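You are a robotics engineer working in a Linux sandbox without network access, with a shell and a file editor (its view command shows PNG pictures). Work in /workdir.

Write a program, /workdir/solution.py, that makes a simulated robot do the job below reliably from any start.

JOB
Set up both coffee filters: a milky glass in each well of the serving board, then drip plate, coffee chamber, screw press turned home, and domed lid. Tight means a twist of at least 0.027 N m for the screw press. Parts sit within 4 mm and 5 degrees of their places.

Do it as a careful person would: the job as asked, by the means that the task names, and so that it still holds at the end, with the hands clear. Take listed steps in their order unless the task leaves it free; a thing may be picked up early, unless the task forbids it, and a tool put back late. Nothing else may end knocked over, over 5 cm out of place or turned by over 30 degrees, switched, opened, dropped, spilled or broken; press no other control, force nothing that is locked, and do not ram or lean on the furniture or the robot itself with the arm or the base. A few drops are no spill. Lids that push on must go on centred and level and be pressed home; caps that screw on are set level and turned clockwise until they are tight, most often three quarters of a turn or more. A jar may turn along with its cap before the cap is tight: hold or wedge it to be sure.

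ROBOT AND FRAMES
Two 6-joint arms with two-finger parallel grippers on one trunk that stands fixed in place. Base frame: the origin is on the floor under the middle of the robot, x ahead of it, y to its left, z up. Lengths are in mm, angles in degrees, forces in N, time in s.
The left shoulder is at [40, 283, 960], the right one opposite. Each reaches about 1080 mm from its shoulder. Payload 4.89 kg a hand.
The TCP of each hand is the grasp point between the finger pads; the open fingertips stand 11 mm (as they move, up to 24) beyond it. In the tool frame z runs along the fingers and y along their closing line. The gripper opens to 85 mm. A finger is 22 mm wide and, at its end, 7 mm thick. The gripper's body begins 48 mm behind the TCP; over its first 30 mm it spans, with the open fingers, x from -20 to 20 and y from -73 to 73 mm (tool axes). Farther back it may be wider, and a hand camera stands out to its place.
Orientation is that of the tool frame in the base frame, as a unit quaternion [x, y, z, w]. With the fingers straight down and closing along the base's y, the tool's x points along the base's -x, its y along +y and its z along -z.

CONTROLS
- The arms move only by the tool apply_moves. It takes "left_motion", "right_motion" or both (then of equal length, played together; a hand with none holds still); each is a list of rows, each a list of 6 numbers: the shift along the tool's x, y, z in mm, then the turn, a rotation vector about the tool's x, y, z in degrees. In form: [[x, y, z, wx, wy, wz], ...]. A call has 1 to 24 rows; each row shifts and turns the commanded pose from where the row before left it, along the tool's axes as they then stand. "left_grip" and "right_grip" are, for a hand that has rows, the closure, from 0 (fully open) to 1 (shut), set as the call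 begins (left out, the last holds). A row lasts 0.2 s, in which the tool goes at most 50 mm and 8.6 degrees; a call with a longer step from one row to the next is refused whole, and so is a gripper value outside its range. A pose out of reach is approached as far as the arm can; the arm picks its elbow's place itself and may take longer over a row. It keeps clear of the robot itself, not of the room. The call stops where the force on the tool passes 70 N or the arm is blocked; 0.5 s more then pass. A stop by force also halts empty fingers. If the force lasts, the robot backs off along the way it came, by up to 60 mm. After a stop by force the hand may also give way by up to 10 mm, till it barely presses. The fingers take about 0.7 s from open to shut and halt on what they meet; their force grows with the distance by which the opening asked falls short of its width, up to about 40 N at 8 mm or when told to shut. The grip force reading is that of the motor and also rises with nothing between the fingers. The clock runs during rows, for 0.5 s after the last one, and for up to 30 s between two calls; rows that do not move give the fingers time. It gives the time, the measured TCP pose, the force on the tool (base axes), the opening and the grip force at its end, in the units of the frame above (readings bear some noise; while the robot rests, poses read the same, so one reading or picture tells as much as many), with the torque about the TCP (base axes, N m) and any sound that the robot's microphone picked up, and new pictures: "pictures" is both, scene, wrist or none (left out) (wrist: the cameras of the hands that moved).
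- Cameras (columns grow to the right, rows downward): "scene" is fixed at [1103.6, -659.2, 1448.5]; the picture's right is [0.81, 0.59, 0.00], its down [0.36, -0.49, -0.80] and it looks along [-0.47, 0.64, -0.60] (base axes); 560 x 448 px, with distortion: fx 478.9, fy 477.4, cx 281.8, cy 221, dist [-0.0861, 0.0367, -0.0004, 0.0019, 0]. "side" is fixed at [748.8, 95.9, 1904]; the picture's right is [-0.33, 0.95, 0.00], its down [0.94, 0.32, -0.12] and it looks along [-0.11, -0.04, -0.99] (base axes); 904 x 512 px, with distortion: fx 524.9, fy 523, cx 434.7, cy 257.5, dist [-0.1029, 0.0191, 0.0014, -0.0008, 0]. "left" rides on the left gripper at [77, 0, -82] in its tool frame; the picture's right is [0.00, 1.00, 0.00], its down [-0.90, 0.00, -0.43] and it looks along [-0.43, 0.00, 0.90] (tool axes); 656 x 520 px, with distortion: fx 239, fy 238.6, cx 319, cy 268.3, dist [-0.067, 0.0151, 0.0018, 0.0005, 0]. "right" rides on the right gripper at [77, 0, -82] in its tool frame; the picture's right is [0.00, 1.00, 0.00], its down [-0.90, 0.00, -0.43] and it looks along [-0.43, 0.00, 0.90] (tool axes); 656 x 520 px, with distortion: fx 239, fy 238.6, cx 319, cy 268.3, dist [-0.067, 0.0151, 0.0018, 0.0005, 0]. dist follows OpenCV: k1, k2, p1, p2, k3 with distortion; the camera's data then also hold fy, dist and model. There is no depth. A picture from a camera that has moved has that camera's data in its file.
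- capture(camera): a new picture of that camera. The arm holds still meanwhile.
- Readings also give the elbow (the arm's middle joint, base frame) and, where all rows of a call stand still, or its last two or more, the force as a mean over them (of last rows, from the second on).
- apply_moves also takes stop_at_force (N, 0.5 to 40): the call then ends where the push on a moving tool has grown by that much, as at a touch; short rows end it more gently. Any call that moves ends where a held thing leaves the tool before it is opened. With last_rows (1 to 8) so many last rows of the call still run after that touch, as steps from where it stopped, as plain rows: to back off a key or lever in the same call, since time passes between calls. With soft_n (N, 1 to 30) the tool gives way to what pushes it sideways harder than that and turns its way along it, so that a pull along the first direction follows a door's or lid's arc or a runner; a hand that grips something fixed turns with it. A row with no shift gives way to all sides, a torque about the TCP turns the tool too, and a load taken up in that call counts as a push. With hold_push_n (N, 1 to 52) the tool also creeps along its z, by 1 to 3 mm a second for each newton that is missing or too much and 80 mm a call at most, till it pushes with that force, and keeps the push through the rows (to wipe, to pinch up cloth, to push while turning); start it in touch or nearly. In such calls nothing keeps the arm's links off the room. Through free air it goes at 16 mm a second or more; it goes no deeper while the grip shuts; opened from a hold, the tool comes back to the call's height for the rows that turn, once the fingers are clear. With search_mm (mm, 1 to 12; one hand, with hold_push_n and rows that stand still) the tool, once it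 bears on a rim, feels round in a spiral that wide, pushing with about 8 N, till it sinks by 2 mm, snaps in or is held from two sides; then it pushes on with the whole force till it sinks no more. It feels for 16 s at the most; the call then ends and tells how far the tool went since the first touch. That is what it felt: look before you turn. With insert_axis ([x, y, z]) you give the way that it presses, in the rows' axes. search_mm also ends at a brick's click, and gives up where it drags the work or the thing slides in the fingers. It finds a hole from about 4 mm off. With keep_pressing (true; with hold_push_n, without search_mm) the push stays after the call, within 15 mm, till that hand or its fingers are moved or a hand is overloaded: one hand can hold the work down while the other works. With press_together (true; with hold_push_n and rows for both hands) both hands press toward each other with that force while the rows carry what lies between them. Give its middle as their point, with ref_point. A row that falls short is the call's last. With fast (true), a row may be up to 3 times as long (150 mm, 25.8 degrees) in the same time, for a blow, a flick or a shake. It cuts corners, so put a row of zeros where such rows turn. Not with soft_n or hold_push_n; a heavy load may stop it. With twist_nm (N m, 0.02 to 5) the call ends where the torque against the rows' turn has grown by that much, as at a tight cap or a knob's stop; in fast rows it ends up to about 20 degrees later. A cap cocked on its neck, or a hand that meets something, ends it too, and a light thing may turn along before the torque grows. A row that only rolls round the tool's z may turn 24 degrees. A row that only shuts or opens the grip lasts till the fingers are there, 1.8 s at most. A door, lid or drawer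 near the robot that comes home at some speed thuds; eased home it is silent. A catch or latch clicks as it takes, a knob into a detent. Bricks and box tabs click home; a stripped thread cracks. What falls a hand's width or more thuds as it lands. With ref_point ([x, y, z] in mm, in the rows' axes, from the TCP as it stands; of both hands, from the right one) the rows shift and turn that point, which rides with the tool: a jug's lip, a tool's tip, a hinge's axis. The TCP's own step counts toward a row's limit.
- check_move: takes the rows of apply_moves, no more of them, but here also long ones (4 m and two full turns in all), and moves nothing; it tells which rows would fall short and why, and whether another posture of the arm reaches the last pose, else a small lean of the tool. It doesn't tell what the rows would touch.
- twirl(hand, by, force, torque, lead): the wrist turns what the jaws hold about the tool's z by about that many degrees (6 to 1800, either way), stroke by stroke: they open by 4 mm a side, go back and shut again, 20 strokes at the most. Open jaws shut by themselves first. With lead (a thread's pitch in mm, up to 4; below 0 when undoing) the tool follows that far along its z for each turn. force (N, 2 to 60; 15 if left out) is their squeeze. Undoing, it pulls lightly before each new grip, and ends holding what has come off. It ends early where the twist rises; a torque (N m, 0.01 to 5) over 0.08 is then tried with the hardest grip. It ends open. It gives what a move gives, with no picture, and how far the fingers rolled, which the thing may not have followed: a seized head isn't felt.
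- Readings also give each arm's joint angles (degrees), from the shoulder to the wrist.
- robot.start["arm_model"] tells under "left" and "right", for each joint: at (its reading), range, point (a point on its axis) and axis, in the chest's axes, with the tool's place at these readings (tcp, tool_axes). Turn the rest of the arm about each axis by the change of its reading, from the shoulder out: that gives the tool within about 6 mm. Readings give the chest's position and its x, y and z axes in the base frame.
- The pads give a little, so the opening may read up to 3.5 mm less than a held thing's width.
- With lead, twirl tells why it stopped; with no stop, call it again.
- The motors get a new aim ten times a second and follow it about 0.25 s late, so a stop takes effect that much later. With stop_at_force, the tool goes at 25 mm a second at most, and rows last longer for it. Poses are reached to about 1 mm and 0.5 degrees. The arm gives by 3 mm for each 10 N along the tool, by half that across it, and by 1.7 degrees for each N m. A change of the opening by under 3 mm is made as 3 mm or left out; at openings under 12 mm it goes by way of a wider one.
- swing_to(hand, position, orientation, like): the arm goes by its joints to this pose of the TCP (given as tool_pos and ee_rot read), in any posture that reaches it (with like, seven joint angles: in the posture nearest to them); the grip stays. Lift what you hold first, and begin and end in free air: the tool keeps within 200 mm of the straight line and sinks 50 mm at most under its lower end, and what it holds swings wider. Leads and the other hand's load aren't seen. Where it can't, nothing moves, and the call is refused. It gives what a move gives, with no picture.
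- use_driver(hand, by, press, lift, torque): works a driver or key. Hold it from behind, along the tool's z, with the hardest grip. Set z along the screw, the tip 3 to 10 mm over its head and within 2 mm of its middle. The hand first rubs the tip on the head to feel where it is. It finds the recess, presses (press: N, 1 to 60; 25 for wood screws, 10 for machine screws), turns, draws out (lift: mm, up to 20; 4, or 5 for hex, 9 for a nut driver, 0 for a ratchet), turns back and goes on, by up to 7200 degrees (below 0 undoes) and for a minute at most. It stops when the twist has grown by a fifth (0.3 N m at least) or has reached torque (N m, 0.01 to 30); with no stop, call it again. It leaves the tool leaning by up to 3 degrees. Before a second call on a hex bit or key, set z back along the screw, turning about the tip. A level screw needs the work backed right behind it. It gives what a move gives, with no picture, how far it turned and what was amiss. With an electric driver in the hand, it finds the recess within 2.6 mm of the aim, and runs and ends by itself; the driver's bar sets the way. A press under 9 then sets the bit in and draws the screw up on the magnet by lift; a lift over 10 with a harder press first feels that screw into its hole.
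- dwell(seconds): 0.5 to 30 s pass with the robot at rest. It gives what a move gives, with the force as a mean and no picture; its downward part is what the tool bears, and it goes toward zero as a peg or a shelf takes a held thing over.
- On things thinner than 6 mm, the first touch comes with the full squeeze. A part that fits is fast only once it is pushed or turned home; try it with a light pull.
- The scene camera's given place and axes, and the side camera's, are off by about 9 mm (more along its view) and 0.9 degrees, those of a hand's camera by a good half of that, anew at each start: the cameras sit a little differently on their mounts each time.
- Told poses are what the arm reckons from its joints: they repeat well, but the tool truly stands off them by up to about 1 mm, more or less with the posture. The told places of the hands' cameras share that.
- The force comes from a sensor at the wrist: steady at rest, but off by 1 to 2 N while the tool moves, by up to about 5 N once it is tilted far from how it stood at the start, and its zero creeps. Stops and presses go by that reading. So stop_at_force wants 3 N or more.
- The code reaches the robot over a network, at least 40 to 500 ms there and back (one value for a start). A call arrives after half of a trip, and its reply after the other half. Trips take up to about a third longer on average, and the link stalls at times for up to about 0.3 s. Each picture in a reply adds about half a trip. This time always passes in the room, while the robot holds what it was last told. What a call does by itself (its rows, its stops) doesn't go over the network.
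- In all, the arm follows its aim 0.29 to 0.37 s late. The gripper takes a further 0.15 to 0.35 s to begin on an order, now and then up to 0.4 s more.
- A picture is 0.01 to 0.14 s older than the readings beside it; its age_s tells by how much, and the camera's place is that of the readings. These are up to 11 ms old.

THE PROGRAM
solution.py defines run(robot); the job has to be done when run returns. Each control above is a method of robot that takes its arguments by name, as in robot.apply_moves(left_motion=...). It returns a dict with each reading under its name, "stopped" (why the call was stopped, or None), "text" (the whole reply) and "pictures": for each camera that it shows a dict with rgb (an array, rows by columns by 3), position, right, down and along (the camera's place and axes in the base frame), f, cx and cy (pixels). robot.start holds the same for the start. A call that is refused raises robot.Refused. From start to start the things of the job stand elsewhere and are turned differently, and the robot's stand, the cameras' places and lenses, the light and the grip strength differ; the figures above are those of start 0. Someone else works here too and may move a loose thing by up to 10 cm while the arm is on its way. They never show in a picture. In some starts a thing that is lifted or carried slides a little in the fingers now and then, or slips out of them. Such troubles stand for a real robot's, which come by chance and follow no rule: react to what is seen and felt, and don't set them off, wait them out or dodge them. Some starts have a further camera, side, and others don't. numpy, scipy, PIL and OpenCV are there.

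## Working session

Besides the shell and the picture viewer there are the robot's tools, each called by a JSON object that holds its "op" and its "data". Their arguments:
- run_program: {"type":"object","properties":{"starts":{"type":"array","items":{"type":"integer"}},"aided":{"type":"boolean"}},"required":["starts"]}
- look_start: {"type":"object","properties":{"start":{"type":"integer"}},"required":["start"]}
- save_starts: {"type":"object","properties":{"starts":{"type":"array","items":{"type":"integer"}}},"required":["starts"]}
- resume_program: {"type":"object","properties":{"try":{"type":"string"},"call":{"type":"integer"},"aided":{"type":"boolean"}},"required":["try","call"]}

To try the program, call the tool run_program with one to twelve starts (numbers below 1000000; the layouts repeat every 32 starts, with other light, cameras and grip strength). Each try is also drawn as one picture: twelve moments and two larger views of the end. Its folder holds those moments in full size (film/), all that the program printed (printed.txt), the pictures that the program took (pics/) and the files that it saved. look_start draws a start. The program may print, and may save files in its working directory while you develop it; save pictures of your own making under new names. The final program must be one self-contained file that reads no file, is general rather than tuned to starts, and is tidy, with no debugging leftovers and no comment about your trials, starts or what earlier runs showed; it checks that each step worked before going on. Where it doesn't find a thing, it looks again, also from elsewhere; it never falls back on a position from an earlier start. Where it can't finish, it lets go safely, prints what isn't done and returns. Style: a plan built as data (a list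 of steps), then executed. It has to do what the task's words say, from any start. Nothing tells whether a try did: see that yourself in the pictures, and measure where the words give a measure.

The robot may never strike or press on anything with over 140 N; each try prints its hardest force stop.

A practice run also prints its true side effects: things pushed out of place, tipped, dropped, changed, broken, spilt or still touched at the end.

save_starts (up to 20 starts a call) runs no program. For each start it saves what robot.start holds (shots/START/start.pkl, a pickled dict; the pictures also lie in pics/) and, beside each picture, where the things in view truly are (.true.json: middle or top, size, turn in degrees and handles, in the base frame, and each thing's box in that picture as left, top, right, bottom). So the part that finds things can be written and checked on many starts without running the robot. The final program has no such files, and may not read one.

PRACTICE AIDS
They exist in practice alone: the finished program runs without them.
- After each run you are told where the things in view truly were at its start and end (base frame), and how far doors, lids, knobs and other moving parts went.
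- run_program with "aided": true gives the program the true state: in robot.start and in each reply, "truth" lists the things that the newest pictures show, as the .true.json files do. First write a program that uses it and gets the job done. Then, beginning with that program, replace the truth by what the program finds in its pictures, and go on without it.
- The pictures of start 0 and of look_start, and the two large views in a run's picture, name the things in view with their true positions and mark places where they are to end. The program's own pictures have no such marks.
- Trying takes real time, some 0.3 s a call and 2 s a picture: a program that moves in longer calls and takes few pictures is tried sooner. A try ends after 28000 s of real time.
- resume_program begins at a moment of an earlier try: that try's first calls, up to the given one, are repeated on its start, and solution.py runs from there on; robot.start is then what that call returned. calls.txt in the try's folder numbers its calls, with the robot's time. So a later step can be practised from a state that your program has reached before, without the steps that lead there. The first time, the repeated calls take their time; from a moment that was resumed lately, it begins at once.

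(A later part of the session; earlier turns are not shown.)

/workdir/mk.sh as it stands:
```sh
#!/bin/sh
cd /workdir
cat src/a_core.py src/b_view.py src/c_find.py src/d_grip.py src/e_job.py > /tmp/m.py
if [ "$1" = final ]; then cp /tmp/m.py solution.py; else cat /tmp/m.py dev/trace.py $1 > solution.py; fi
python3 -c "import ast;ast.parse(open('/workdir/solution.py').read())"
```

{"op": "run_program", "data": {"starts": [49,81,84,113,48,51], "aided": true}}

```text
start 49: the program ran to its end; ended at 743 s after 354 calls; force stops 0; side effects: none; picture: runs/051_start49/film.png
truly, at the start (base frame, mm): milky glass middle [867.0, -165.0, 842.0], turned 7.0 degrees; drip plate middle [1057.0, -196.0, 809.0], turned -83.0 degrees; coffee chamber middle [1014.0, -25.0, 830.0], turned 86.0 degrees; domed lid middle [828.0, -7.0, 818.0], turned -55.0 degrees; milky glass middle [499.0, -153.0, 842.0], turned -159.0 degrees; drip plate middle [360.0, -173.0, 809.0], turned 177.0 degrees; coffee chamber middle [373.0, -39.0, 830.0], turned 89.0 degrees; domed lid middle [511.0, -20.0, 818.0], turned -174.0 degrees; screw press middle [719.0, -42.0, 823.0], turned 4.0 degrees; screw press middle [610.0, -7.0, 823.0], turned -25.0 degrees; pork piece middle [467.0, -349.0, 825.0], turned 90.0 degrees; pork piece middle [440.0, -378.0, 824.0], turned 0.0 degrees; pork bowl middle [440.0, -350.0, 833.0], turned -180.0 degrees; mixing bowl middle [620.0, -350.0, 827.0], turned -180.0 degrees; pork piece middle [440.0, -322.0, 824.0], turned -180.0 degrees; pork piece middle [412.0, -350.0, 824.0], turned -90.0 degrees
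truly, at the end (base frame, mm): milky glass middle [749.0, -155.0, 850.0], turned 7.0 degrees; drip plate middle [748.0, -154.0, 896.0], turned -154.0 degrees; coffee chamber middle [749.0, -154.0, 925.0], turned 32.0 degrees; domed lid middle [749.0, -154.0, 968.0], turned -64.0 degrees; milky glass middle [634.0, -154.0, 850.0], turned -156.0 degrees; drip plate middle [635.0, -154.0, 896.0], turned 80.0 degrees; coffee chamber middle [633.0, -154.0, 925.0], turned -2.0 degrees; domed lid middle [633.0, -155.0, 968.0], turned -174.0 degrees; screw press middle [633.0, -154.0, 940.0], turned -103.0 degrees; screw press middle [749.0, -154.0, 940.0], turned -89.0 degrees; pork piece middle [440.0, -378.0, 824.0], turned 0.0 degrees; pork bowl middle [440.0, -350.0, 833.0], turned -180.0 degrees; pork piece middle [412.0, -350.0, 824.0], turned -90.0 degrees; pork piece middle [467.0, -349.0, 825.0], turned 90.0 degrees; pork piece middle [440.0, -322.0, 824.0], turned -180.0 degrees; mixing bowl middle [620.0, -350.0, 827.0], turned -180.0 degrees
truly, parts that move: utensil drawer slides from 0 (shut) to 315 (open) mm: 0 at the start, 0 to 0 on the way, 0 at the end
200   469s    tighten True turned 2190 ['-0.003', '0.073', '0.050', '0.107', '0.087']
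213   495s    SLID True [ 0.9  0.8 -0.8] [-0.2 -1.1  0. ] 1.30
317   662s    tighten True turned 2173 ['0.010', '0.060', '0.040', '0.063', '0.070']
Both filters are set up.

start 81: the program ran to its end; ended at 814 s after 367 calls; force stops 0; side effects: none; picture: runs/051_start81/film.png
truly, at the start (base frame, mm): milky glass middle [867.0, -165.0, 842.0], turned 7.0 degrees; drip plate middle [1057.0, -196.0, 809.0], turned -83.0 degrees; coffee chamber middle [1014.0, -25.0, 830.0], turned 86.0 degrees; domed lid middle [828.0, -7.0, 818.0], turned -55.0 degrees; milky glass middle [499.0, -153.0, 842.0], turned -159.0 degrees; drip plate middle [360.0, -173.0, 809.0], turned 177.0 degrees; coffee chamber middle [373.0, -39.0, 830.0], turned 89.0 degrees; domed lid middle [511.0, -20.0, 818.0], turned -174.0 degrees; screw press middle [719.0, -42.0, 823.0], turned 4.0 degrees; screw press middle [610.0, -7.0, 823.0], turned -25.0 degrees; pork piece middle [467.0, -349.0, 825.0], turned 90.0 degrees; pork bowl middle [440.0, -350.0, 833.0], turned -180.0 degrees; pork piece middle [440.0, -378.0, 824.0], turned 0.0 degrees; pork piece middle [440.0, -322.0, 824.0], turned -180.0 degrees; pork piece middle [412.0, -350.0, 824.0], turned -90.0 degrees; mixing bowl middle [620.0, -350.0, 827.0], turned -180.0 degrees
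truly, at the end (base frame, mm): milky glass middle [749.0, -155.0, 850.0], turned 8.0 degrees; drip plate middle [749.0, -154.0, 896.0], turned 144.0 degrees; coffee chamber middle [749.0, -155.0, 925.0], turned -43.0 degrees; domed lid middle [749.0, -155.0, 968.0], turned -67.0 degrees; milky glass middle [634.0, -154.0, 850.0], turned -155.0 degrees; drip plate middle [634.0, -154.0, 896.0], turned 69.0 degrees; coffee chamber middle [634.0, -155.0, 925.0], turned -14.0 degrees; domed lid middle [634.0, -155.0, 968.0], turned -177.0 degrees; screw press middle [634.0, -155.0, 940.0], turned -116.0 degrees; screw press middle [749.0, -155.0, 940.0], turned -149.0 degrees; pork piece middle [440.0, -378.0, 824.0], turned 0.0 degrees; pork bowl middle [440.0, -350.0, 833.0], turned -180.0 degrees; pork piece middle [412.0, -350.0, 824.0], turned -90.0 degrees; pork piece middle [467.0, -349.0, 825.0], turned 90.0 degrees; pork piece middle [440.0, -322.0, 824.0], turned -180.0 degrees; mixing bowl middle [620.0, -350.0, 827.0], turned -180.0 degrees
truly, parts that move: utensil drawer slides from 0 (shut) to 315 (open) mm: 0 at the start, 0 to 0 on the way, 0 at the end; spoon drawer slides from 0 (shut) to 315 (open) mm: 0 at the start, 0 to 0 on the way, 0 at the end
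 61   206s    support drip plate 0.50 true [-0.6  0.3 -0. ] 0
 61   206s    SLID True [-0.7  0.  -0.3] [-0.1 -0.2 -0.1] 0.98
200   480s    tighten True turned 2199 ['-0.003', '0.080', '0.070', '0.077', '0.073']
213   506s    support screw press 0.63 true [-0.2  0.3  0.9] 0
213   506s    SLID True [ 1.7 -0.  -0.8] [-1.1  0.   0. ] 0.98
315   679s    tighten True turned 2216 ['0.010', '0.070', '0.050', '0.040', '0.057']
342   742s    support domed lid 0.70 true [-0.4 -0.7  2.8] 0
342   742s    SLID True [0.1 0.  1.8] [-0.1 -0.   0. ] 1.10
343   746s !! set_part/carry_to/put/lower/look_from stopped in row 8 (right hand): the held thing left the tool; the commanded pose is now the measured one []
352   781s   searched domed lid [ 749.8 -153.8  969.2] 0.24 err [0.8 1.2 1.2] tilt 0
353   784s    askew domed lid [ 750.  -153.8  950. ] [ 0.2  0.  57.3] err [1.  1.2 0.5] tilt 0
354   786s    askew domed lid [ 750.1 -153.5  949.4] [ 0.1 -0.1 57.3] err [ 1.1  1.5 -0.1] tilt 0
355   789s    askew domed lid [ 750.2 -153.5  949.5] [ 0.7 -0.2 57.3] err [1.2 1.5 0. ] tilt 0
Both filters are set up.

start 84: the program ran to its end; ended at 824 s after 357 calls; force stops 0; side effects: none; picture: runs/051_start84/film.png
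truly, at the start (base frame, mm): milky glass middle [819.0, -132.0, 842.0], turned -125.0 degrees; drip plate middle [1015.0, -127.0, 809.0], turned -17.0 degrees; coffee chamber middle [948.0, 5.0, 830.0], turned -31.0 degrees; domed lid middle [845.0, 12.0, 818.0], turned -96.0 degrees; milky glass middle [463.0, -56.0, 842.0], turned 172.0 degrees; drip plate middle [343.0, -146.0, 809.0], turned -169.0 degrees; coffee chamber middle [351.0, -1.0, 830.0], turned -126.0 degrees; domed lid middle [471.0, 36.0, 818.0], turned -87.0 degrees; screw press middle [750.0, 4.0, 823.0], turned -59.0 degrees; screw press middle [555.0, 39.0, 823.0], turned 169.0 degrees; mixing bowl middle [570.0, -300.0, 827.0], turned -180.0 degrees; pork piece middle [416.0, -299.0, 825.0], turned 90.0 degrees; lime half middle [728.0, -290.0, 821.0], turned -90.0 degrees; serving board middle [640.0, -105.0, 809.0], turned -180.0 degrees; pork piece middle [390.0, -272.0, 824.0], turned 180.0 degrees; pork bowl middle [390.0, -300.0, 833.0], turned 180.0 degrees
truly, at the end (base frame, mm): milky glass middle [699.0, -104.0, 850.0], turned -122.0 degrees; drip plate middle [699.0, -103.0, 896.0], turned -56.0 degrees; coffee chamber middle [699.0, -104.0, 925.0], turned -83.0 degrees; domed lid middle [699.0, -104.0, 968.0], turned -107.0 degrees; milky glass middle [584.0, -104.0, 850.0], turned 172.0 degrees; drip plate middle [583.0, -104.0, 896.0], turned 133.0 degrees; coffee chamber middle [582.0, -105.0, 925.0], turned -179.0 degrees; domed lid middle [582.0, -105.0, 968.0], turned -92.0 degrees; screw press middle [699.0, -104.0, 940.0], turned -114.0 degrees; screw press middle [582.0, -105.0, 940.0], turned 100.0 degrees; pork piece middle [390.0, -328.0, 824.0], turned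 0.0 degrees; pork piece middle [416.0, -299.0, 825.0], turned 90.0 degrees; pork bowl middle [390.0, -300.0, 833.0], turned 180.0 degrees; pork piece middle [362.0, -300.0, 824.0], turned -90.0 degrees; pork piece middle [390.0, -272.0, 824.0], turned 180.0 degrees; mixing bowl middle [570.0, -300.0, 827.0], turned -180.0 degrees
truly, parts that move: utensil drawer slides from 0 (shut) to 315 (open) mm: 0 at the start, 0 to 0 on the way, 0 at the end; spoon drawer slides from 0 (shut) to 315 (open) mm: 0 at the start, 0 to 0 on the way, 0 at the end
 71   240s    again coffee chamber None [947.3   5.1 799.7] err [-0.7  0.1 -0.3] tilt 0
 72   243s   reach False left cost 32.50 [944.9   5.9 854.1 -17.3  25. ]
 76   258s    again coffee chamber None [946.8   4.2 799.7] err [-1.2 -0.8 -0.3] tilt 0
202   511s    tighten True turned 2148 ['0.010', '0.073', '0.050', '0.063', '0.057']
320   735s    tighten True turned 2171 ['0.010', '0.070', '0.067', '0.077', '0.070']
Both filters are set up.

start 113: the program ran to its end; ended at 806 s after 358 calls; force stops 0; side effects: none; picture: runs/051_start113/film.png
truly, at the start (base frame, mm): milky glass middle [867.0, -165.0, 842.0], turned 7.0 degrees; drip plate middle [1057.0, -196.0, 809.0], turned -83.0 degrees; coffee chamber middle [1014.0, -25.0, 830.0], turned 86.0 degrees; domed lid middle [828.0, -7.0, 818.0], turned -55.0 degrees; milky glass middle [499.0, -153.0, 842.0], turned -159.0 degrees; drip plate middle [360.0, -173.0, 809.0], turned 177.0 degrees; coffee chamber middle [373.0, -39.0, 830.0], turned 89.0 degrees; domed lid middle [511.0, -20.0, 818.0], turned -174.0 degrees; screw press middle [719.0, -42.0, 823.0], turned 4.0 degrees; screw press middle [610.0, -7.0, 823.0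], turned -25.0 degrees; pork piece middle [467.0, -349.0, 825.0], turned 90.0 degrees; pork piece middle [440.0, -378.0, 824.0], turned 0.0 degrees; pork bowl middle [440.0, -350.0, 833.0], turned -180.0 degrees; mixing bowl middle [620.0, -350.0, 827.0], turned -180.0 degrees; pork piece middle [440.0, -322.0, 824.0], turned -180.0 degrees; pork piece middle [412.0, -350.0, 824.0], turned -90.0 degrees
truly, at the end (base frame, mm): milky glass middle [749.0, -155.0, 850.0], turned 8.0 degrees; drip plate middle [748.0, -154.0, 896.0], turned 178.0 degrees; coffee chamber middle [749.0, -154.0, 925.0], turned -16.0 degrees; domed lid middle [749.0, -154.0, 968.0], turned -64.0 degrees; milky glass middle [635.0, -154.0, 850.0], turned -155.0 degrees; drip plate middle [634.0, -156.0, 896.0], turned 83.0 degrees; coffee chamber middle [632.0, -157.0, 925.0], turned 2.0 degrees; domed lid middle [632.0, -156.0, 968.0], turned -177.0 degrees; screw press middle [632.0, -157.0, 940.0], turned -97.0 degrees; screw press middle [749.0, -154.0, 940.0], turned -119.0 degrees; pork bowl middle [440.0, -350.0, 833.0], turned -180.0 degrees; pork piece middle [440.0, -378.0, 824.0], turned 0.0 degrees; pork piece middle [412.0, -350.0, 824.0], turned -90.0 degrees; pork piece middle [467.0, -349.0, 825.0], turned 90.0 degrees; pork piece middle [440.0, -322.0, 824.0], turned -180.0 degrees; mixing bowl middle [620.0, -350.0, 827.0], turned -180.0 degrees
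truly, parts that move: utensil drawer slides from 0 (shut) to 315 (open) mm: 0 at the start, 0 to 0 on the way, 0 at the end
 58   204s    again drip plate None [1058.  -196.9  800.3] err [ 1.  -0.9  0.8] tilt 0
 59   206s   reach False right cost 57.31 [1057.3 -197.   822.2    5.1   30. ]
 91   300s    support coffee chamber 0.13 true [-0.4  0.3 -0.7] 1
 91   300s    SLID True [-0.8 -0.1 -0.3] [0.  0.1 0. ] 1.00
204   513s    tighten True turned 2185 ['0.010', '0.067', '0.090', '0.083', '0.083']
217   540s    support screw press 0.68 true [0.1 0.  0.3] 0
217   540s    SLID True [ 1.9  0.1 -1.3] [-0.8 -0.1  0. ] 1.07
321   719s    tighten True turned 2194 ['0.000', '0.097', '0.090', '0.077', '0.083']
Both filters are set up.

start 48: the program ran to its end; ended at 801 s after 363 calls; force stops 0; side effects: none; picture: runs/051_start48/film.png
truly, at the start (base frame, mm): milky glass middle [867.0, 158.0, 842.0], turned -22.0 degrees; drip plate middle [847.0, 302.0, 809.0], turned 125.0 degrees; coffee chamber middle [715.0, 300.0, 830.0], turned 22.0 degrees; domed lid middle [735.0, 176.0, 818.0], turned -87.0 degrees; milky glass middle [826.0, -211.0, 842.0], turned -68.0 degrees; drip plate middle [855.0, -340.0, 809.0], turned 148.0 degrees; coffee chamber middle [725.0, -327.0, 830.0], turned 62.0 degrees; domed lid middle [719.0, -183.0, 818.0], turned 142.0 degrees; screw press middle [745.0, 84.0, 823.0], turned -69.0 degrees; screw press middle [712.0, -52.0, 823.0], turned 81.0 degrees
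truly, at the end (base frame, mm): milky glass middle [853.0, 49.0, 850.0], turned -33.0 degrees; drip plate middle [855.0, 48.0, 896.0], turned 41.0 degrees; coffee chamber middle [855.0, 47.0, 925.0], turned -69.0 degrees; domed lid middle [855.0, 47.0, 968.0], turned -94.0 degrees; milky glass middle [855.0, -68.0, 850.0], turned -60.0 degrees; drip plate middle [856.0, -69.0, 896.0], turned 87.0 degrees; coffee chamber middle [856.0, -70.0, 925.0], turned -2.0 degrees; domed lid middle [855.0, -68.0, 968.0], turned 148.0 degrees; screw press middle [855.0, 47.0, 940.0], turned -142.0 degrees; screw press middle [856.0, -70.0, 940.0], turned 9.0 degrees
truly, parts that move: utensil drawer slides from 0 (shut) to 315 (open) mm: 0 at the start, 0 to 0 on the way, 0 at the end; spoon drawer slides from 0 (shut) to 315 (open) mm: 0 at the start, 0 to 0 on the way, 0 at the end
 37   149s    support milky glass 0.39 true [ 0.2 -0.4 -3.7] 0
 37   149s    SLID True [-2.2 -0.  -0.5] [1.2 0.  0. ] 1.14
 38   154s    support milky glass 1.13 true [-1.  -0.6 -3.9] 1
 40   156s   lowered False [-0.8  0.3  6.9] seat [854.9  47.  807.4] yaw -16.37
 41   159s    support milky glass 1.16 true [-0.7 -0.4 -3.1] 1
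 42   161s    support milky glass 1.09 true [-0.9  0.2 -3.8] 1
207   495s    tighten True turned 2166 ['0.003', '0.060', '0.080', '0.057', '0.063']
324   703s    tighten True turned 2163 ['-0.003', '0.060', '0.043', '0.060', '0.063']
Both filters are set up.

start 51: the program ran to its end; ended at 814 s after 371 calls; force stops 0; side effects: none; picture: runs/051_start51/film.png
truly, at the start (base frame, mm): milky glass middle [812.0, 209.0, 842.0], turned 82.0 degrees; drip plate middle [882.0, 336.0, 809.0], turned -7.0 degrees; coffee chamber middle [748.0, 317.0, 830.0], turned -70.0 degrees; domed lid middle [719.0, 201.0, 818.0], turned -168.0 degrees; milky glass middle [897.0, -215.0, 842.0], turned -100.0 degrees; drip plate middle [840.0, -325.0, 809.0], turned 86.0 degrees; coffee chamber middle [750.0, -319.0, 830.0], turned 179.0 degrees; domed lid middle [785.0, -185.0, 818.0], turned -128.0 degrees; screw press middle [716.0, 55.0, 823.0], turned -132.0 degrees; screw press middle [715.0, -40.0, 823.0], turned 125.0 degrees
truly, at the end (base frame, mm): milky glass middle [855.0, 47.0, 850.0], turned 69.0 degrees; drip plate middle [856.0, 47.0, 896.0], turned -116.0 degrees; coffee chamber middle [855.0, 47.0, 925.0], turned 160.0 degrees; domed lid middle [855.0, 48.0, 968.0], turned -177.0 degrees; milky glass middle [856.0, -69.0, 850.0], turned -93.0 degrees; drip plate middle [855.0, -68.0, 896.0], turned 19.0 degrees; coffee chamber middle [855.0, -69.0, 925.0], turned 110.0 degrees; domed lid middle [855.0, -69.0, 968.0], turned -121.0 degrees; screw press middle [855.0, 47.0, 940.0], turned 122.0 degrees; screw press middle [855.0, -69.0, 940.0], turned 47.0 degrees
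truly, parts that move: utensil drawer slides from 0 (shut) to 315 (open) mm: 0 at the start, 0 to 0 on the way, 0 at the end; spoon drawer slides from 0 (shut) to 315 (open) mm: 0 at the start, 0 to 0 on the way, 0 at the end
 25   114s !! set_part/carry_to/put/sight_seat/look_from stopped in row 7 (right hand): the held thing left the tool; the commanded pose is now the measured one []
 32   128s   MOVED milky glass [ 899.4 -121.1  799.5] [ 898.  -185.3  799.5] err [ 1.  -1.3  0. ] tilt 0
 34   153s   searched milky glass [ 897.9 -185.2  842. ] 0.00 err [ 0.9 -1.2  0. ] tilt 0
 99   317s    support coffee chamber 0.29 true [ 1.1 -0.8  2.1] 0
 99   317s    SLID True [0.7 0.  2.2] [ 0.1 -0.  -0. ] 1.00
100   321s    support coffee chamber 1.05 true [ 1.  -0.7  2.8] 0
212   514s    tighten True turned 2162 ['0.010', '0.077', '0.077', '0.090', '0.080']
226   545s    support screw press 0.69 true [-0.4  0.3 -0.1] 0
226   545s    SLID True [-0.6  0.2 -1.3] [ 0.9 -0.3 -0.2] 1.04
332   720s    tighten True turned 2206 ['0.003', '0.057', '0.070', '0.060', '0.050']
Both filters are set up.
```

```bash
cd /workdir && python3 dev/jumps.py | tail -8 && ./mk.sh final && wc -l solution.py && awk 'length>120' solution.py | wc -l && grep -n "truth\|pickle\|open(\|trace\|debug\|TODO" solution.py; python3 -m pyflakes solution.py 2>&1 | head; grep -n "def find_grip" -A 22 solution.py; md5sum solution.py; cp solution.py /tmp/final_a.py
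```

```text
050_start85 [1.4 0.  1.4 1.4 1.  0.  1.  0.  0.  0. ] []
051_start113 [2.2 1.4 2.2 2.2 1.4 0.  1.4 1.  1.  1. ] []
051_start48 [0.  1.4 2.2 2.2 0.  2.2 0.  1.  1.  1. ] []
051_start49 [1.4 2.2 1.  1.  0.  0.  1.4 1.  1.  1. ] []
051_start51 [1.4 0.  1.  1.  1.  1.  1.4 1.  1.  0. ] []
051_start81 [1.4 1.4 1.  1.  1.  0.  1.  0.  0.  0. ] []
051_start84 [1.4 1.  1.  1.  1.  1.  2.  1.  1.  1. ] []
mean [ 0.2  0.1  0.1  0.   0.  -0.3  0.  -0.3 -0.1 -0.3] sd [0.9 0.6 1.  0.9 0.9 0.7 0.9 0.7 1.  0.8]
1923 solution.py
0
python3.13: No module named pyflakes
1691:    def find_grip(self, part, stack, shunned, yaws):
1692-        """The best grip on a part. Where there is none, the part is looked at anew, and rearranged if need be."""
1693-        for looks in itertools.count():
1694-            if part.tilt() <= FALLEN and (grip := best_grip(self.arms, part, stack, yaws)).cost < HOPELESS:
1695-                return grip
1696-            if looks or part.tilt() > FALLEN:
1697-                self.rearrange(part, stack, shunned)
1698-            self.search(part)
1699-
1700-    def pick(self, part, stack):
1701-        shunned, yaws = [], []
1702-        for attempt in range(TRIES):
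1703-            grip = self.find_grip(part, stack, shunned, yaws)
1704-            yaws.append(grip.yaw)
1705-            if self.reach_for(grip, wary=attempt % 2 == 0):
1706-                if abs(grip.arm.grip(0, look=True) - part.kind.width) < 4:
1707-                    self.hold = Hold(grip, grip.arm.settled_view())
1708-                    self.world.loose.remove(part)
1709-                    return
1710-                grip.arm.grip(part.kind.opening)
1711-        raise Unfinished("the fingers do not get hold of it")
1712-
1713-    # ---- setting it down
49d05e5375696832dc6280ef12d8ea57  solution.py
```

{"op": "run_program", "data": {"starts": [22,23,24,25,26]}}

```text
start 22: the program ran to its end; ended at 751 s after 357 calls; force stops 0; side effects: none; picture: runs/052_start22/film.png
truly, at the start (base frame, mm): milky glass middle [891.0, 217.0, 842.0], turned -68.0 degrees; drip plate middle [845.0, 356.0, 809.0], turned 92.0 degrees; coffee chamber middle [743.0, 304.0, 830.0], turned -141.0 degrees; domed lid middle [756.0, 186.0, 818.0], turned -154.0 degrees; milky glass middle [896.0, -210.0, 842.0], turned -119.0 degrees; drip plate middle [843.0, -326.0, 809.0], turned 21.0 degrees; coffee chamber middle [734.0, -301.0, 830.0], turned 40.0 degrees; domed lid middle [771.0, -191.0, 818.0], turned -77.0 degrees; screw press middle [742.0, -28.0, 823.0], turned -47.0 degrees; screw press middle [681.0, -154.0, 823.0], turned -16.0 degrees
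truly, at the end (base frame, mm): milky glass middle [854.0, 47.0, 850.0], turned -81.0 degrees; drip plate middle [855.0, 47.0, 896.0], turned -2.0 degrees; coffee chamber middle [855.0, 48.0, 925.0], turned 139.0 degrees; domed lid middle [854.0, 48.0, 968.0], turned -162.0 degrees; milky glass middle [856.0, -69.0, 850.0], turned -111.0 degrees; drip plate middle [855.0, -67.0, 896.0], turned -97.0 degrees; coffee chamber middle [856.0, -68.0, 925.0], turned -82.0 degrees; domed lid middle [855.0, -69.0, 968.0], turned -69.0 degrees; screw press middle [855.0, 48.0, 940.0], turned -116.0 degrees; screw press middle [856.0, -68.0, 940.0], turned -136.0 degrees
truly, parts that move: utensil drawer slides from 0 (shut) to 315 (open) mm: 0 at the start, 0 to 0 on the way, 0 at the end; spoon drawer slides from 0 (shut) to 315 (open) mm: 0 at the start, 0 to 0 on the way, 0 at the end
Both filters are set up.

start 23: the program ran to its end; ended at 786 s after 359 calls; force stops 0; side effects: none; picture: runs/052_start23/film.png
truly, at the start (base frame, mm): milky glass middle [740.0, 69.0, 842.0], turned -78.0 degrees; drip plate middle [1045.0, -57.0, 809.0], turned 179.0 degrees; coffee chamber middle [836.0, -30.0, 830.0], turned -62.0 degrees; domed lid middle [937.0, 37.0, 818.0], turned 108.0 degrees; milky glass middle [457.0, -27.0, 842.0], turned 172.0 degrees; drip plate middle [321.0, -82.0, 809.0], turned 71.0 degrees; coffee chamber middle [341.0, 37.0, 830.0], turned -57.0 degrees; domed lid middle [434.0, 77.0, 818.0], turned -179.0 degrees; screw press middle [846.0, 97.0, 823.0], turned -163.0 degrees; screw press middle [560.0, 86.0, 823.0], turned 4.0 degrees; mixing bowl middle [570.0, -250.0, 827.0], turned -180.0 degrees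; pork piece middle [416.0, -249.0, 825.0], turned 90.0 degrees; pork bowl middle [390.0, -250.0, 833.0], turned 180.0 degrees; pork piece middle [390.0, -278.0, 824.0], turned 0.0 degrees; pork piece middle [390.0, -222.0, 824.0], turned 180.0 degrees; pork piece middle [362.0, -250.0, 824.0], turned -90.0 degrees
truly, at the end (base frame, mm): milky glass middle [698.0, -54.0, 850.0], turned -90.0 degrees; drip plate middle [699.0, -54.0, 896.0], turned 66.0 degrees; coffee chamber middle [698.0, -55.0, 925.0], turned 177.0 degrees; domed lid middle [699.0, -55.0, 968.0], turned 97.0 degrees; milky glass middle [583.0, -55.0, 850.0], turned 171.0 degrees; drip plate middle [582.0, -54.0, 896.0], turned 6.0 degrees; coffee chamber middle [582.0, -55.0, 925.0], turned -123.0 degrees; domed lid middle [583.0, -55.0, 968.0], turned 177.0 degrees; screw press middle [698.0, -55.0, 940.0], turned 75.0 degrees; screw press middle [582.0, -55.0, 940.0], turned -78.0 degrees; pork piece middle [390.0, -278.0, 824.0], turned 0.0 degrees; pork piece middle [416.0, -249.0, 825.0], turned 90.0 degrees; pork bowl middle [390.0, -250.0, 833.0], turned 180.0 degrees; pork piece middle [362.0, -250.0, 824.0], turned -90.0 degrees; pork piece middle [390.0, -222.0, 824.0], turned 180.0 degrees; mixing bowl middle [570.0, -250.0, 827.0], turned -180.0 degrees
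truly, parts that move: utensil drawer slides from 0 (shut) to 315 (open) mm: 0 at the start, 0 to 0 on the way, 0 at the end; spoon drawer slides from 0 (shut) to 315 (open) mm: 0 at the start, 0 to 0 on the way, 0 at the end
Both filters are set up.

start 24: the program ran to its end; ended at 799 s after 369 calls; force stops 0; side effects: none; picture: runs/052_start24/film.png
truly, at the start (base frame, mm): milky glass middle [763.0, 101.0, 842.0], turned -7.0 degrees; drip plate middle [813.0, 201.0, 809.0], turned -79.0 degrees; coffee chamber middle [714.0, 313.0, 830.0], turned 152.0 degrees; domed lid middle [653.0, 155.0, 818.0], turned 20.0 degrees; milky glass middle [809.0, -219.0, 842.0], turned -4.0 degrees; drip plate middle [819.0, -380.0, 809.0], turned 21.0 degrees; coffee chamber middle [686.0, -356.0, 830.0], turned 151.0 degrees; domed lid middle [643.0, -227.0, 818.0], turned -103.0 degrees; screw press middle [678.0, 2.0, 823.0], turned -116.0 degrees; screw press middle [665.0, -131.0, 823.0], turned -148.0 degrees; serving board middle [805.0, -60.0, 809.0], turned -90.0 degrees; juice glass middle [950.0, 215.0, 848.0], turned -90.0 degrees; lime half middle [959.0, 60.0, 820.0], turned -90.0 degrees; pork piece middle [972.0, -310.0, 824.0], turned -90.0 degrees; lime half middle [990.0, 92.0, 821.0], turned 180.0 degrees; pork piece middle [999.0, -284.0, 825.0], turned 180.0 degrees
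truly, at the end (base frame, mm): milky glass middle [804.0, -1.0, 850.0], turned -10.0 degrees; drip plate middle [806.0, -2.0, 896.0], turned 155.0 degrees; coffee chamber middle [806.0, -2.0, 925.0], turned 30.0 degrees; domed lid middle [807.0, -2.0, 968.0], turned 12.0 degrees; milky glass middle [808.0, -118.0, 850.0], turned 1.0 degrees; drip plate middle [807.0, -119.0, 896.0], turned -58.0 degrees; coffee chamber middle [806.0, -119.0, 925.0], turned 82.0 degrees; domed lid middle [806.0, -119.0, 968.0], turned -94.0 degrees; screw press middle [806.0, -2.0, 940.0], turned 134.0 degrees; screw press middle [806.0, -119.0, 940.0], turned 125.0 degrees
truly, parts that move: utensil drawer slides from 0 (shut) to 315 (open) mm: 0 at the start, 0 to 0 on the way, 0 at the end
Both filters are set up.

start 25: the program ran to its end; ended at 763 s after 363 calls; force stops 0; side effects: none; picture: runs/052_start25/film.png
truly, at the start (base frame, mm): milky glass middle [856.0, -118.0, 842.0], turned 71.0 degrees; drip plate middle [1016.0, -63.0, 809.0], turned -9.0 degrees; coffee chamber middle [1009.0, 39.0, 830.0], turned -13.0 degrees; domed lid middle [855.0, 21.0, 818.0], turned -20.0 degrees; milky glass middle [491.0, -102.0, 842.0], turned 134.0 degrees; drip plate middle [389.0, -94.0, 809.0], turned 89.0 degrees; coffee chamber middle [385.0, 11.0, 830.0], turned 14.0 degrees; domed lid middle [490.0, 30.0, 818.0], turned 122.0 degrees; screw press middle [754.0, 5.0, 823.0], turned 82.0 degrees; screw press middle [627.0, 12.0, 823.0], turned -166.0 degrees; mixing bowl middle [620.0, -300.0, 827.0], turned -180.0 degrees; pork piece middle [467.0, -299.0, 825.0], turned 90.0 degrees; pork bowl middle [440.0, -300.0, 833.0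], turned -180.0 degrees; pork piece middle [440.0, -328.0, 824.0], turned 0.0 degrees; pork piece middle [440.0, -272.0, 824.0], turned -180.0 degrees; pork piece middle [412.0, -300.0, 824.0], turned -90.0 degrees
truly, at the end (base frame, mm): milky glass middle [751.0, -104.0, 850.0], turned 69.0 degrees; drip plate middle [750.0, -105.0, 896.0], turned -120.0 degrees; coffee chamber middle [749.0, -105.0, 925.0], turned -126.0 degrees; domed lid middle [748.0, -106.0, 968.0], turned -31.0 degrees; milky glass middle [634.0, -104.0, 850.0], turned 139.0 degrees; drip plate middle [632.0, -104.0, 896.0], turned 9.0 degrees; coffee chamber middle [631.0, -105.0, 925.0], turned -58.0 degrees; domed lid middle [632.0, -105.0, 968.0], turned 119.0 degrees; screw press middle [749.0, -105.0, 940.0], turned -25.0 degrees; screw press middle [631.0, -105.0, 940.0], turned 110.0 degrees; pork piece middle [440.0, -328.0, 824.0], turned 0.0 degrees; pork bowl middle [440.0, -300.0, 833.0], turned -180.0 degrees; pork piece middle [412.0, -300.0, 824.0], turned -90.0 degrees; pork piece middle [467.0, -299.0, 825.0], turned 90.0 degrees; pork piece middle [440.0, -272.0, 824.0], turned -180.0 degrees; mixing bowl middle [620.0, -300.0, 827.0], turned -180.0 degrees
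truly, parts that move: utensil drawer slides from 0 (shut) to 315 (open) mm: 0 at the start, 0 to 0 on the way, 0 at the end; spoon drawer slides from 0 (shut) to 315 (open) mm: 0 at the start, 0 to 0 on the way, 0 at the end
Both filters are set up.

start 26: the program ran to its end; ended at 783 s after 350 calls; force stops 0; side effects: none; picture: runs/052_start26/film.png
truly, at the start (base frame, mm): milky glass middle [1001.0, -60.0, 842.0], turned -160.0 degrees; drip plate middle [968.0, -197.0, 809.0], turned -170.0 degrees; coffee chamber middle [805.0, -183.0, 830.0], turned 9.0 degrees; domed lid middle [784.0, -43.0, 818.0], turned -62.0 degrees; milky glass middle [465.0, -187.0, 842.0], turned 170.0 degrees; drip plate middle [337.0, -171.0, 809.0], turned -24.0 degrees; coffee chamber middle [363.0, -34.0, 830.0], turned -4.0 degrees; domed lid middle [472.0, -71.0, 818.0], turned -40.0 degrees; screw press middle [677.0, -44.0, 823.0], turned 73.0 degrees; screw press middle [592.0, -35.0, 823.0], turned -13.0 degrees; mixing bowl middle [570.0, -350.0, 827.0], turned -180.0 degrees; lime half middle [728.0, -340.0, 821.0], turned -90.0 degrees; lime half middle [760.0, -371.0, 820.0], turned 0.0 degrees; lime plate middle [760.0, -340.0, 812.0], turned -180.0 degrees; lime half middle [760.0, -309.0, 820.0], turned -180.0 degrees; lime half middle [792.0, -340.0, 821.0], turned 90.0 degrees
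truly, at the end (base frame, mm): milky glass middle [701.0, -154.0, 850.0], turned -164.0 degrees; drip plate middle [700.0, -155.0, 896.0], turned 103.0 degrees; coffee chamber middle [699.0, -155.0, 925.0], turned -65.0 degrees; domed lid middle [700.0, -155.0, 968.0], turned -69.0 degrees; milky glass middle [584.0, -154.0, 850.0], turned 176.0 degrees; drip plate middle [583.0, -155.0, 896.0], turned -100.0 degrees; coffee chamber middle [583.0, -154.0, 925.0], turned -71.0 degrees; domed lid middle [583.0, -155.0, 968.0], turned -43.0 degrees; screw press middle [583.0, -154.0, 940.0], turned -15.0 degrees; screw press middle [699.0, -155.0, 940.0], turned -88.0 degrees; pork piece middle [416.0, -349.0, 825.0], turned 90.0 degrees; pork bowl middle [390.0, -350.0, 833.0], turned 180.0 degrees; pork piece middle [390.0, -378.0, 824.0], turned 0.0 degrees; pork piece middle [390.0, -322.0, 824.0], turned 180.0 degrees; pork piece middle [362.0, -350.0, 824.0], turned -90.0 degrees; mixing bowl middle [570.0, -350.0, 827.0], turned -180.0 degrees
truly, parts that move: utensil drawer slides from 0 (shut) to 315 (open) mm: 0 at the start, 0 to 0 on the way, 0 at the end; spoon drawer slides from 0 (shut) to 315 (open) mm: 0 at the start, 0 to 0 on the way, 0 at the end
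Both filters are set up.
```

{"op": "run_program", "data": {"starts": [27,28,29,30,31]}}

```text
start 27: the program ran to its end; ended at 829 s after 377 calls; force stops 0; side effects: none; picture: runs/053_start27/film.png
truly, at the start (base frame, mm): milky glass middle [845.0, 332.0, 842.0], turned 60.0 degrees; drip plate middle [848.0, 147.0, 809.0], turned -91.0 degrees; coffee chamber middle [729.0, 154.0, 830.0], turned 58.0 degrees; domed lid middle [710.0, 296.0, 818.0], turned 64.0 degrees; milky glass middle [826.0, -237.0, 842.0], turned -161.0 degrees; drip plate middle [773.0, -383.0, 809.0], turned 70.0 degrees; coffee chamber middle [665.0, -332.0, 830.0], turned -61.0 degrees; domed lid middle [680.0, -202.0, 818.0], turned -169.0 degrees; screw press middle [687.0, 58.0, 823.0], turned -83.0 degrees; screw press middle [687.0, -61.0, 823.0], turned -114.0 degrees
truly, at the end (base frame, mm): milky glass middle [806.0, -1.0, 850.0], turned 48.0 degrees; drip plate middle [807.0, -2.0, 896.0], turned -178.0 degrees; coffee chamber middle [806.0, -2.0, 925.0], turned -29.0 degrees; domed lid middle [805.0, -2.0, 968.0], turned 58.0 degrees; milky glass middle [805.0, -119.0, 850.0], turned -154.0 degrees; drip plate middle [805.0, -117.0, 896.0], turned 9.0 degrees; coffee chamber middle [806.0, -118.0, 925.0], turned -132.0 degrees; domed lid middle [806.0, -118.0, 968.0], turned -163.0 degrees; screw press middle [806.0, -2.0, 940.0], turned -163.0 degrees; screw press middle [806.0, -118.0, 940.0], turned 166.0 degrees
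truly, parts that move: utensil drawer slides from 0 (shut) to 315 (open) mm: 0 at the start, 0 to 0 on the way, 0 at the end; spoon drawer slides from 0 (shut) to 315 (open) mm: 0 at the start, 0 to 0 on the way, 0 at the end
Both filters are set up.

start 28: the program ran to its end; ended at 853 s after 379 calls; force stops 0; side effects: none; picture: runs/053_start28/film.png
truly, at the start (base frame, mm): milky glass middle [773.0, 113.0, 842.0], turned 159.0 degrees; drip plate middle [810.0, 250.0, 809.0], turned -60.0 degrees; coffee chamber middle [770.0, 372.0, 830.0], turned 7.0 degrees; domed lid middle [666.0, 106.0, 818.0], turned 91.0 degrees; milky glass middle [779.0, -219.0, 842.0], turned -74.0 degrees; drip plate middle [822.0, -352.0, 809.0], turned -20.0 degrees; coffee chamber middle [721.0, -348.0, 830.0], turned -83.0 degrees; domed lid middle [685.0, -261.0, 818.0], turned 84.0 degrees; screw press middle [669.0, -34.0, 823.0], turned 69.0 degrees; screw press middle [684.0, -157.0, 823.0], turned -177.0 degrees
truly, at the end (base frame, mm): milky glass middle [806.0, 0.0, 850.0], turned 132.0 degrees; drip plate middle [806.0, -1.0, 896.0], turned -164.0 degrees; coffee chamber middle [806.0, -2.0, 925.0], turned -75.0 degrees; domed lid middle [806.0, -2.0, 968.0], turned 87.0 degrees; milky glass middle [806.0, -118.0, 850.0], turned -70.0 degrees; drip plate middle [805.0, -116.0, 896.0], turned -97.0 degrees; coffee chamber middle [806.0, -117.0, 925.0], turned -165.0 degrees; domed lid middle [806.0, -117.0, 968.0], turned 89.0 degrees; screw press middle [806.0, -2.0, 940.0], turned -12.0 degrees; screw press middle [806.0, -117.0, 940.0], turned 95.0 degrees
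truly, parts that move: utensil drawer slides from 0 (shut) to 315 (open) mm: 0 at the start, 0 to 0 on the way, 0 at the end
Both filters are set up.

start 29: the program ran to its end; ended at 748 s after 352 calls; force stops 0; side effects: none; picture: runs/053_start29/film.png
truly, at the start (base frame, mm): milky glass middle [857.0, -71.0, 842.0], turned -127.0 degrees; drip plate middle [970.0, -80.0, 809.0], turned 4.0 degrees; coffee chamber middle [938.0, 84.0, 830.0], turned 165.0 degrees; domed lid middle [840.0, 38.0, 818.0], turned -99.0 degrees; milky glass middle [472.0, -27.0, 842.0], turned 43.0 degrees; drip plate middle [336.0, -96.0, 809.0], turned -19.0 degrees; coffee chamber middle [330.0, 73.0, 830.0], turned -4.0 degrees; domed lid middle [478.0, 90.0, 818.0], turned 55.0 degrees; screw press middle [719.0, 51.0, 823.0], turned 50.0 degrees; screw press middle [621.0, 68.0, 823.0], turned 30.0 degrees; mixing bowl middle [570.0, -250.0, 827.0], turned -180.0 degrees; pork piece middle [416.0, -249.0, 825.0], turned 90.0 degrees; pork bowl middle [390.0, -250.0, 833.0], turned 180.0 degrees; pork piece middle [390.0, -278.0, 824.0], turned 0.0 degrees; lime half middle [728.0, -240.0, 821.0], turned -90.0 degrees; pork piece middle [390.0, -222.0, 824.0], turned 180.0 degrees
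truly, at the end (base frame, mm): milky glass middle [698.0, -55.0, 850.0], turned -124.0 degrees; drip plate middle [697.0, -56.0, 896.0], turned -64.0 degrees; coffee chamber middle [698.0, -55.0, 925.0], turned 88.0 degrees; domed lid middle [698.0, -55.0, 968.0], turned -109.0 degrees; milky glass middle [583.0, -54.0, 850.0], turned 44.0 degrees; drip plate middle [582.0, -55.0, 896.0], turned -80.0 degrees; coffee chamber middle [582.0, -55.0, 925.0], turned -68.0 degrees; domed lid middle [582.0, -54.0, 968.0], turned 47.0 degrees; screw press middle [698.0, -55.0, 940.0], turned -22.0 degrees; screw press middle [582.0, -55.0, 940.0], turned -49.0 degrees; pork piece middle [390.0, -278.0, 824.0], turned 0.0 degrees; pork piece middle [416.0, -249.0, 825.0], turned 90.0 degrees; pork bowl middle [390.0, -250.0, 833.0], turned 180.0 degrees; pork piece middle [362.0, -250.0, 824.0], turned -90.0 degrees; pork piece middle [390.0, -222.0, 824.0], turned 180.0 degrees; mixing bowl middle [570.0, -250.0, 827.0], turned -180.0 degrees
truly, parts that move: utensil drawer slides from 0 (shut) to 315 (open) mm: 0 at the start, 0 to 0 on the way, 0 at the end; spoon drawer slides from 0 (shut) to 315 (open) mm: 0 at the start, 0 to 0 on the way, 0 at the end
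Both filters are set up.

start 30: the program ran to its end; ended at 845 s after 358 calls; force stops 0; side effects: none; picture: runs/053_start30/film.png
truly, at the start (base frame, mm): milky glass middle [894.0, 156.0, 842.0], turned -157.0 degrees; drip plate middle [838.0, 281.0, 809.0], turned 75.0 degrees; coffee chamber middle [716.0, 297.0, 830.0], turned -71.0 degrees; domed lid middle [765.0, 155.0, 818.0], turned -72.0 degrees; milky glass middle [887.0, -192.0, 842.0], turned -88.0 degrees; drip plate middle [881.0, -331.0, 809.0], turned -96.0 degrees; coffee chamber middle [720.0, -323.0, 830.0], turned 41.0 degrees; domed lid middle [733.0, -155.0, 818.0], turned 170.0 degrees; screw press middle [707.0, 51.0, 823.0], turned 100.0 degrees; screw press middle [708.0, -47.0, 823.0], turned 36.0 degrees; juice glass middle [1000.0, 265.0, 848.0], turned -90.0 degrees; spoon drawer middle [853.0, 520.0, 689.0], slid to 0.0 (shut 0.0, open 315.0)
truly, at the end (base frame, mm): milky glass middle [855.0, 47.0, 850.0], turned -166.0 degrees; drip plate middle [855.0, 47.0, 896.0], turned -3.0 degrees; coffee chamber middle [855.0, 47.0, 925.0], turned -140.0 degrees; domed lid middle [855.0, 47.0, 968.0], turned -78.0 degrees; milky glass middle [855.0, -69.0, 850.0], turned -83.0 degrees; drip plate middle [855.0, -68.0, 896.0], turned 155.0 degrees; coffee chamber middle [856.0, -68.0, 925.0], turned -67.0 degrees; domed lid middle [855.0, -68.0, 968.0], turned 175.0 degrees; screw press middle [855.0, 47.0, 940.0], turned 37.0 degrees; screw press middle [856.0, -68.0, 940.0], turned -81.0 degrees
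truly, parts that move: spoon drawer slides from 0 (shut) to 315 (open) mm: 0 at the start, 0 to 0 on the way, 0 at the end; utensil drawer slides from 0 (shut) to 315 (open) mm: 0 at the start, 0 to 0 on the way, 0 at the end
Both filters are set up.

start 31: the program ran to its end; ended at 837 s after 357 calls; force stops 0; side effects: none; picture: runs/053_start31/film.png
truly, at the start (base frame, mm): milky glass middle [800.0, 140.0, 842.0], turned -16.0 degrees; drip plate middle [828.0, 311.0, 809.0], turned 131.0 degrees; coffee chamber middle [685.0, 378.0, 830.0], turned 45.0 degrees; domed lid middle [686.0, 122.0, 818.0], turned 49.0 degrees; milky glass middle [668.0, -22.0, 842.0], turned -143.0 degrees; drip plate middle [834.0, -324.0, 809.0], turned -61.0 degrees; coffee chamber middle [713.0, -357.0, 830.0], turned -21.0 degrees; domed lid middle [728.0, -252.0, 818.0], turned -85.0 degrees; screw press middle [655.0, 237.0, 823.0], turned 41.0 degrees; screw press middle [828.0, -216.0, 823.0], turned 137.0 degrees; serving board middle [805.0, -60.0, 809.0], turned -90.0 degrees
truly, at the end (base frame, mm): milky glass middle [805.0, -2.0, 850.0], turned -27.0 degrees; drip plate middle [805.0, -1.0, 896.0], turned -6.0 degrees; coffee chamber middle [805.0, -2.0, 925.0], turned -73.0 degrees; domed lid middle [805.0, -2.0, 968.0], turned 43.0 degrees; milky glass middle [804.0, -118.0, 850.0], turned -156.0 degrees; drip plate middle [806.0, -119.0, 896.0], turned -124.0 degrees; coffee chamber middle [805.0, -118.0, 925.0], turned -79.0 degrees; domed lid middle [805.0, -118.0, 968.0], turned -75.0 degrees; screw press middle [805.0, -2.0, 940.0], turned -79.0 degrees; screw press middle [805.0, -118.0, 940.0], turned 67.0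 degrees
truly, parts that move: utensil drawer slides from 0 (shut) to 315 (open) mm: 0 at the start, 0 to 0 on the way, 0 at the end; spoon drawer slides from 0 (shut) to 315 (open) mm: 0 at the start, 0 to 0 on the way, 0 at the end
Both filters are set up.
```

View /workdir/runs/052_start25/film.png

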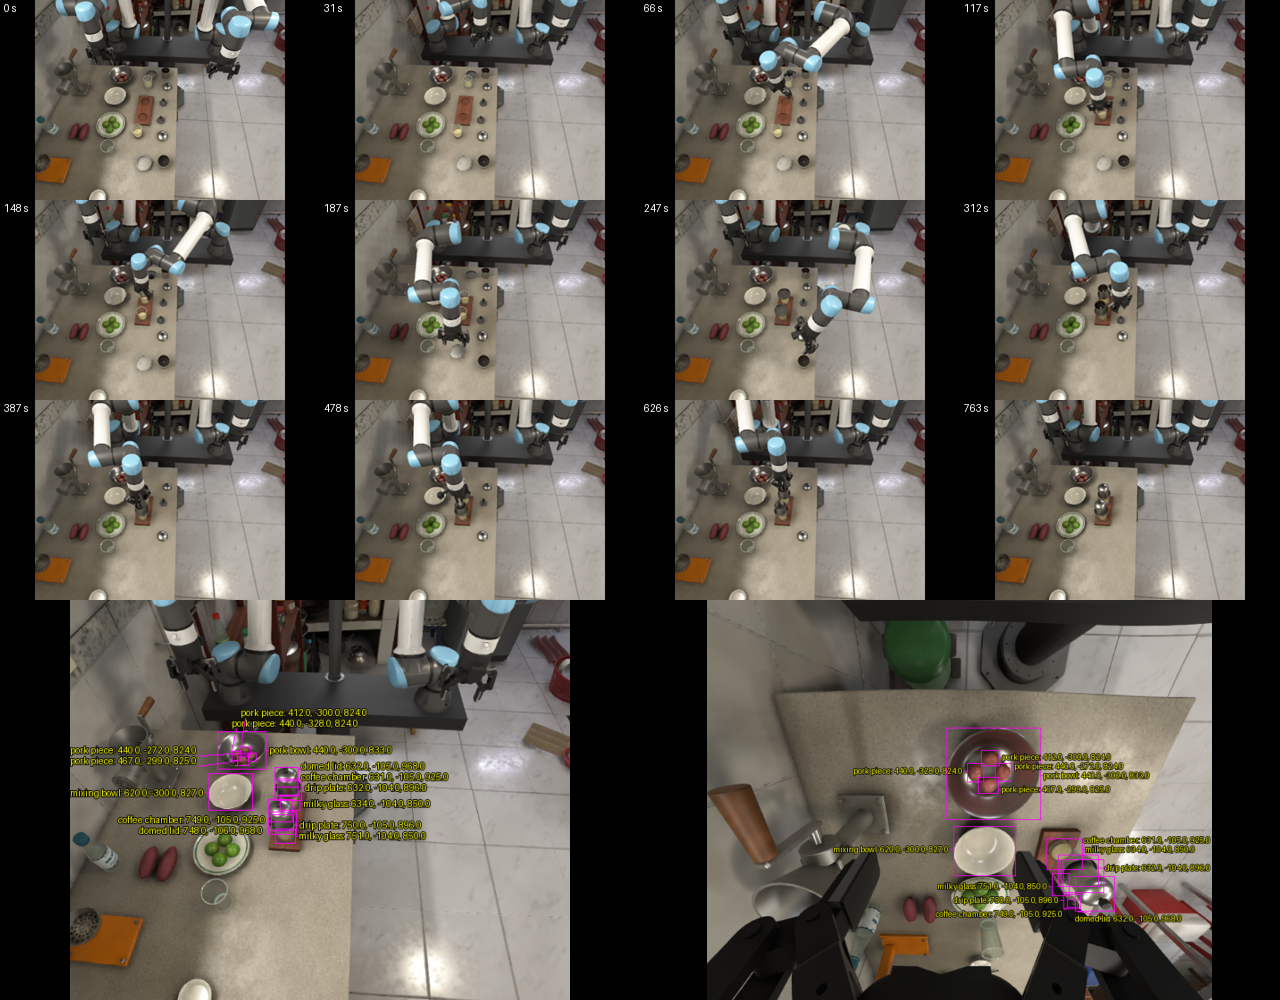

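```bash
cd /workdir && ls runs/052_start24 runs/052_start24/film; sed -n 1,12p runs/052_start24/calls.txt | cut -c1-260; sed -n 185,205p runs/052_start24/calls.txt | cut -c1-260
```

```text
runs/052_start24:
calls.txt
film
film.png
pics
printed.txt
solution.py

runs/052_start24/film:
00_0s.png
01_30s.png
02_57s.png
03_124s.png
04_155s.png
05_196s.png
06_246s.png
07_305s.png
08_381s.png
09_527s.png
10_652s.png
11_799s.png
1 3.0 s apply_moves
2 5.5 s apply_moves
3 8.7 s apply_moves
4 13.1 s apply_moves
5 16.9 s apply_moves
6 22.6 s apply_moves
7 26.2 s apply_moves
8 30.2 s apply_moves
9 32.9 s apply_moves
10 35.4 s apply_moves
11 38.8 s apply_moves
12 43.2 s apply_moves
185 469.9 s apply_moves
186 471.3 s apply_moves
187 474.5 s apply_moves
188 476.1 s apply_moves
189 477.2 s apply_moves
190 479.5 s apply_moves
191 480.4 s apply_moves
192 481.8 s apply_moves
193 484.6 s apply_moves
194 486.2 s apply_moves
195 487.4 s apply_moves
196 489.3 s apply_moves
197 490.3 s apply_moves
198 491.3 s apply_moves
199 492.3 s apply_moves
200 493.8 s apply_moves
201 494.8 s apply_moves
202 495.8 s apply_moves
203 496.8 s apply_moves
204 498.1 s apply_moves
205 499.1 s apply_moves
```

```bash
cd /workdir && cat dev/mont.py; ls runs/053_start28/pics | head -8; python3 - <<'E'
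import glob,os,json,re
for d in sorted(glob.glob('runs/05[23]_start*')):
    P=sorted(glob.glob(d+'/pics/*.png'))
    T={int(l.split()[0]):float(l.split()[1]) for l in open(d+'/calls.txt')}
    odd=[l.strip() for l in open(d+'/calls.txt') if 'apply_moves' not in l]
    gaps=[(n,round(T[n]-T[n-1])) for n in T if n-1 in T and T[n]-T[n-1]>11]
    print(d[5:],len(P),'pics; long waits',gaps,odd[:6])
E
```

```text
import cv2,numpy as np
def mont(ims,n,out,scale=1,labels=None):
    ims=[np.ascontiguousarray(i if i.ndim==3 else np.dstack([i]*3)).astype(np.uint8) for i in ims]
    if scale!=1: ims=[cv2.resize(i,None,fx=scale,fy=scale,interpolation=cv2.INTER_CUBIC if scale>1 else cv2.INTER_AREA) for i in ims]
    if labels:
        for i,l in zip(ims,labels): cv2.putText(i,str(l),(3,14),0,0.45,(255,255,0),1)
    H=max(i.shape[0] for i in ims);W=max(i.shape[1] for i in ims)
    ims=[np.pad(i,((0,H-i.shape[0]),(0,W-i.shape[1]),(0,0))) for i in ims]
    while len(ims)%n: ims.append(np.zeros_like(ims[0]))
    cv2.imwrite(out,np.vstack([np.hstack(ims[k:k+n]) for k in range(0,len(ims),n)])[...,::-1])
000_left.json
000_left.png
000_right.json
000_right.png
000_scene.json
000_scene.png
000_side.json
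000_side.png
052_start22 95 pics; long waits [(20, 29)] []
052_start23 96 pics; long waits [(20, 27)] []
052_start24 108 pics; long waits [(20, 28), (81, 15)] []
052_start25 101 pics; long waits [(20, 29)] []
052_start26 95 pics; long waits [(20, 29)] []
053_start27 98 pics; long waits [(20, 29)] []
053_start28 112 pics; long waits [(20, 28), (50, 20)] []
053_start29 95 pics; long waits [(20, 27)] []
053_start30 95 pics; long waits [(20, 29)] []
053_start31 95 pics; long waits [(20, 28)] []
```

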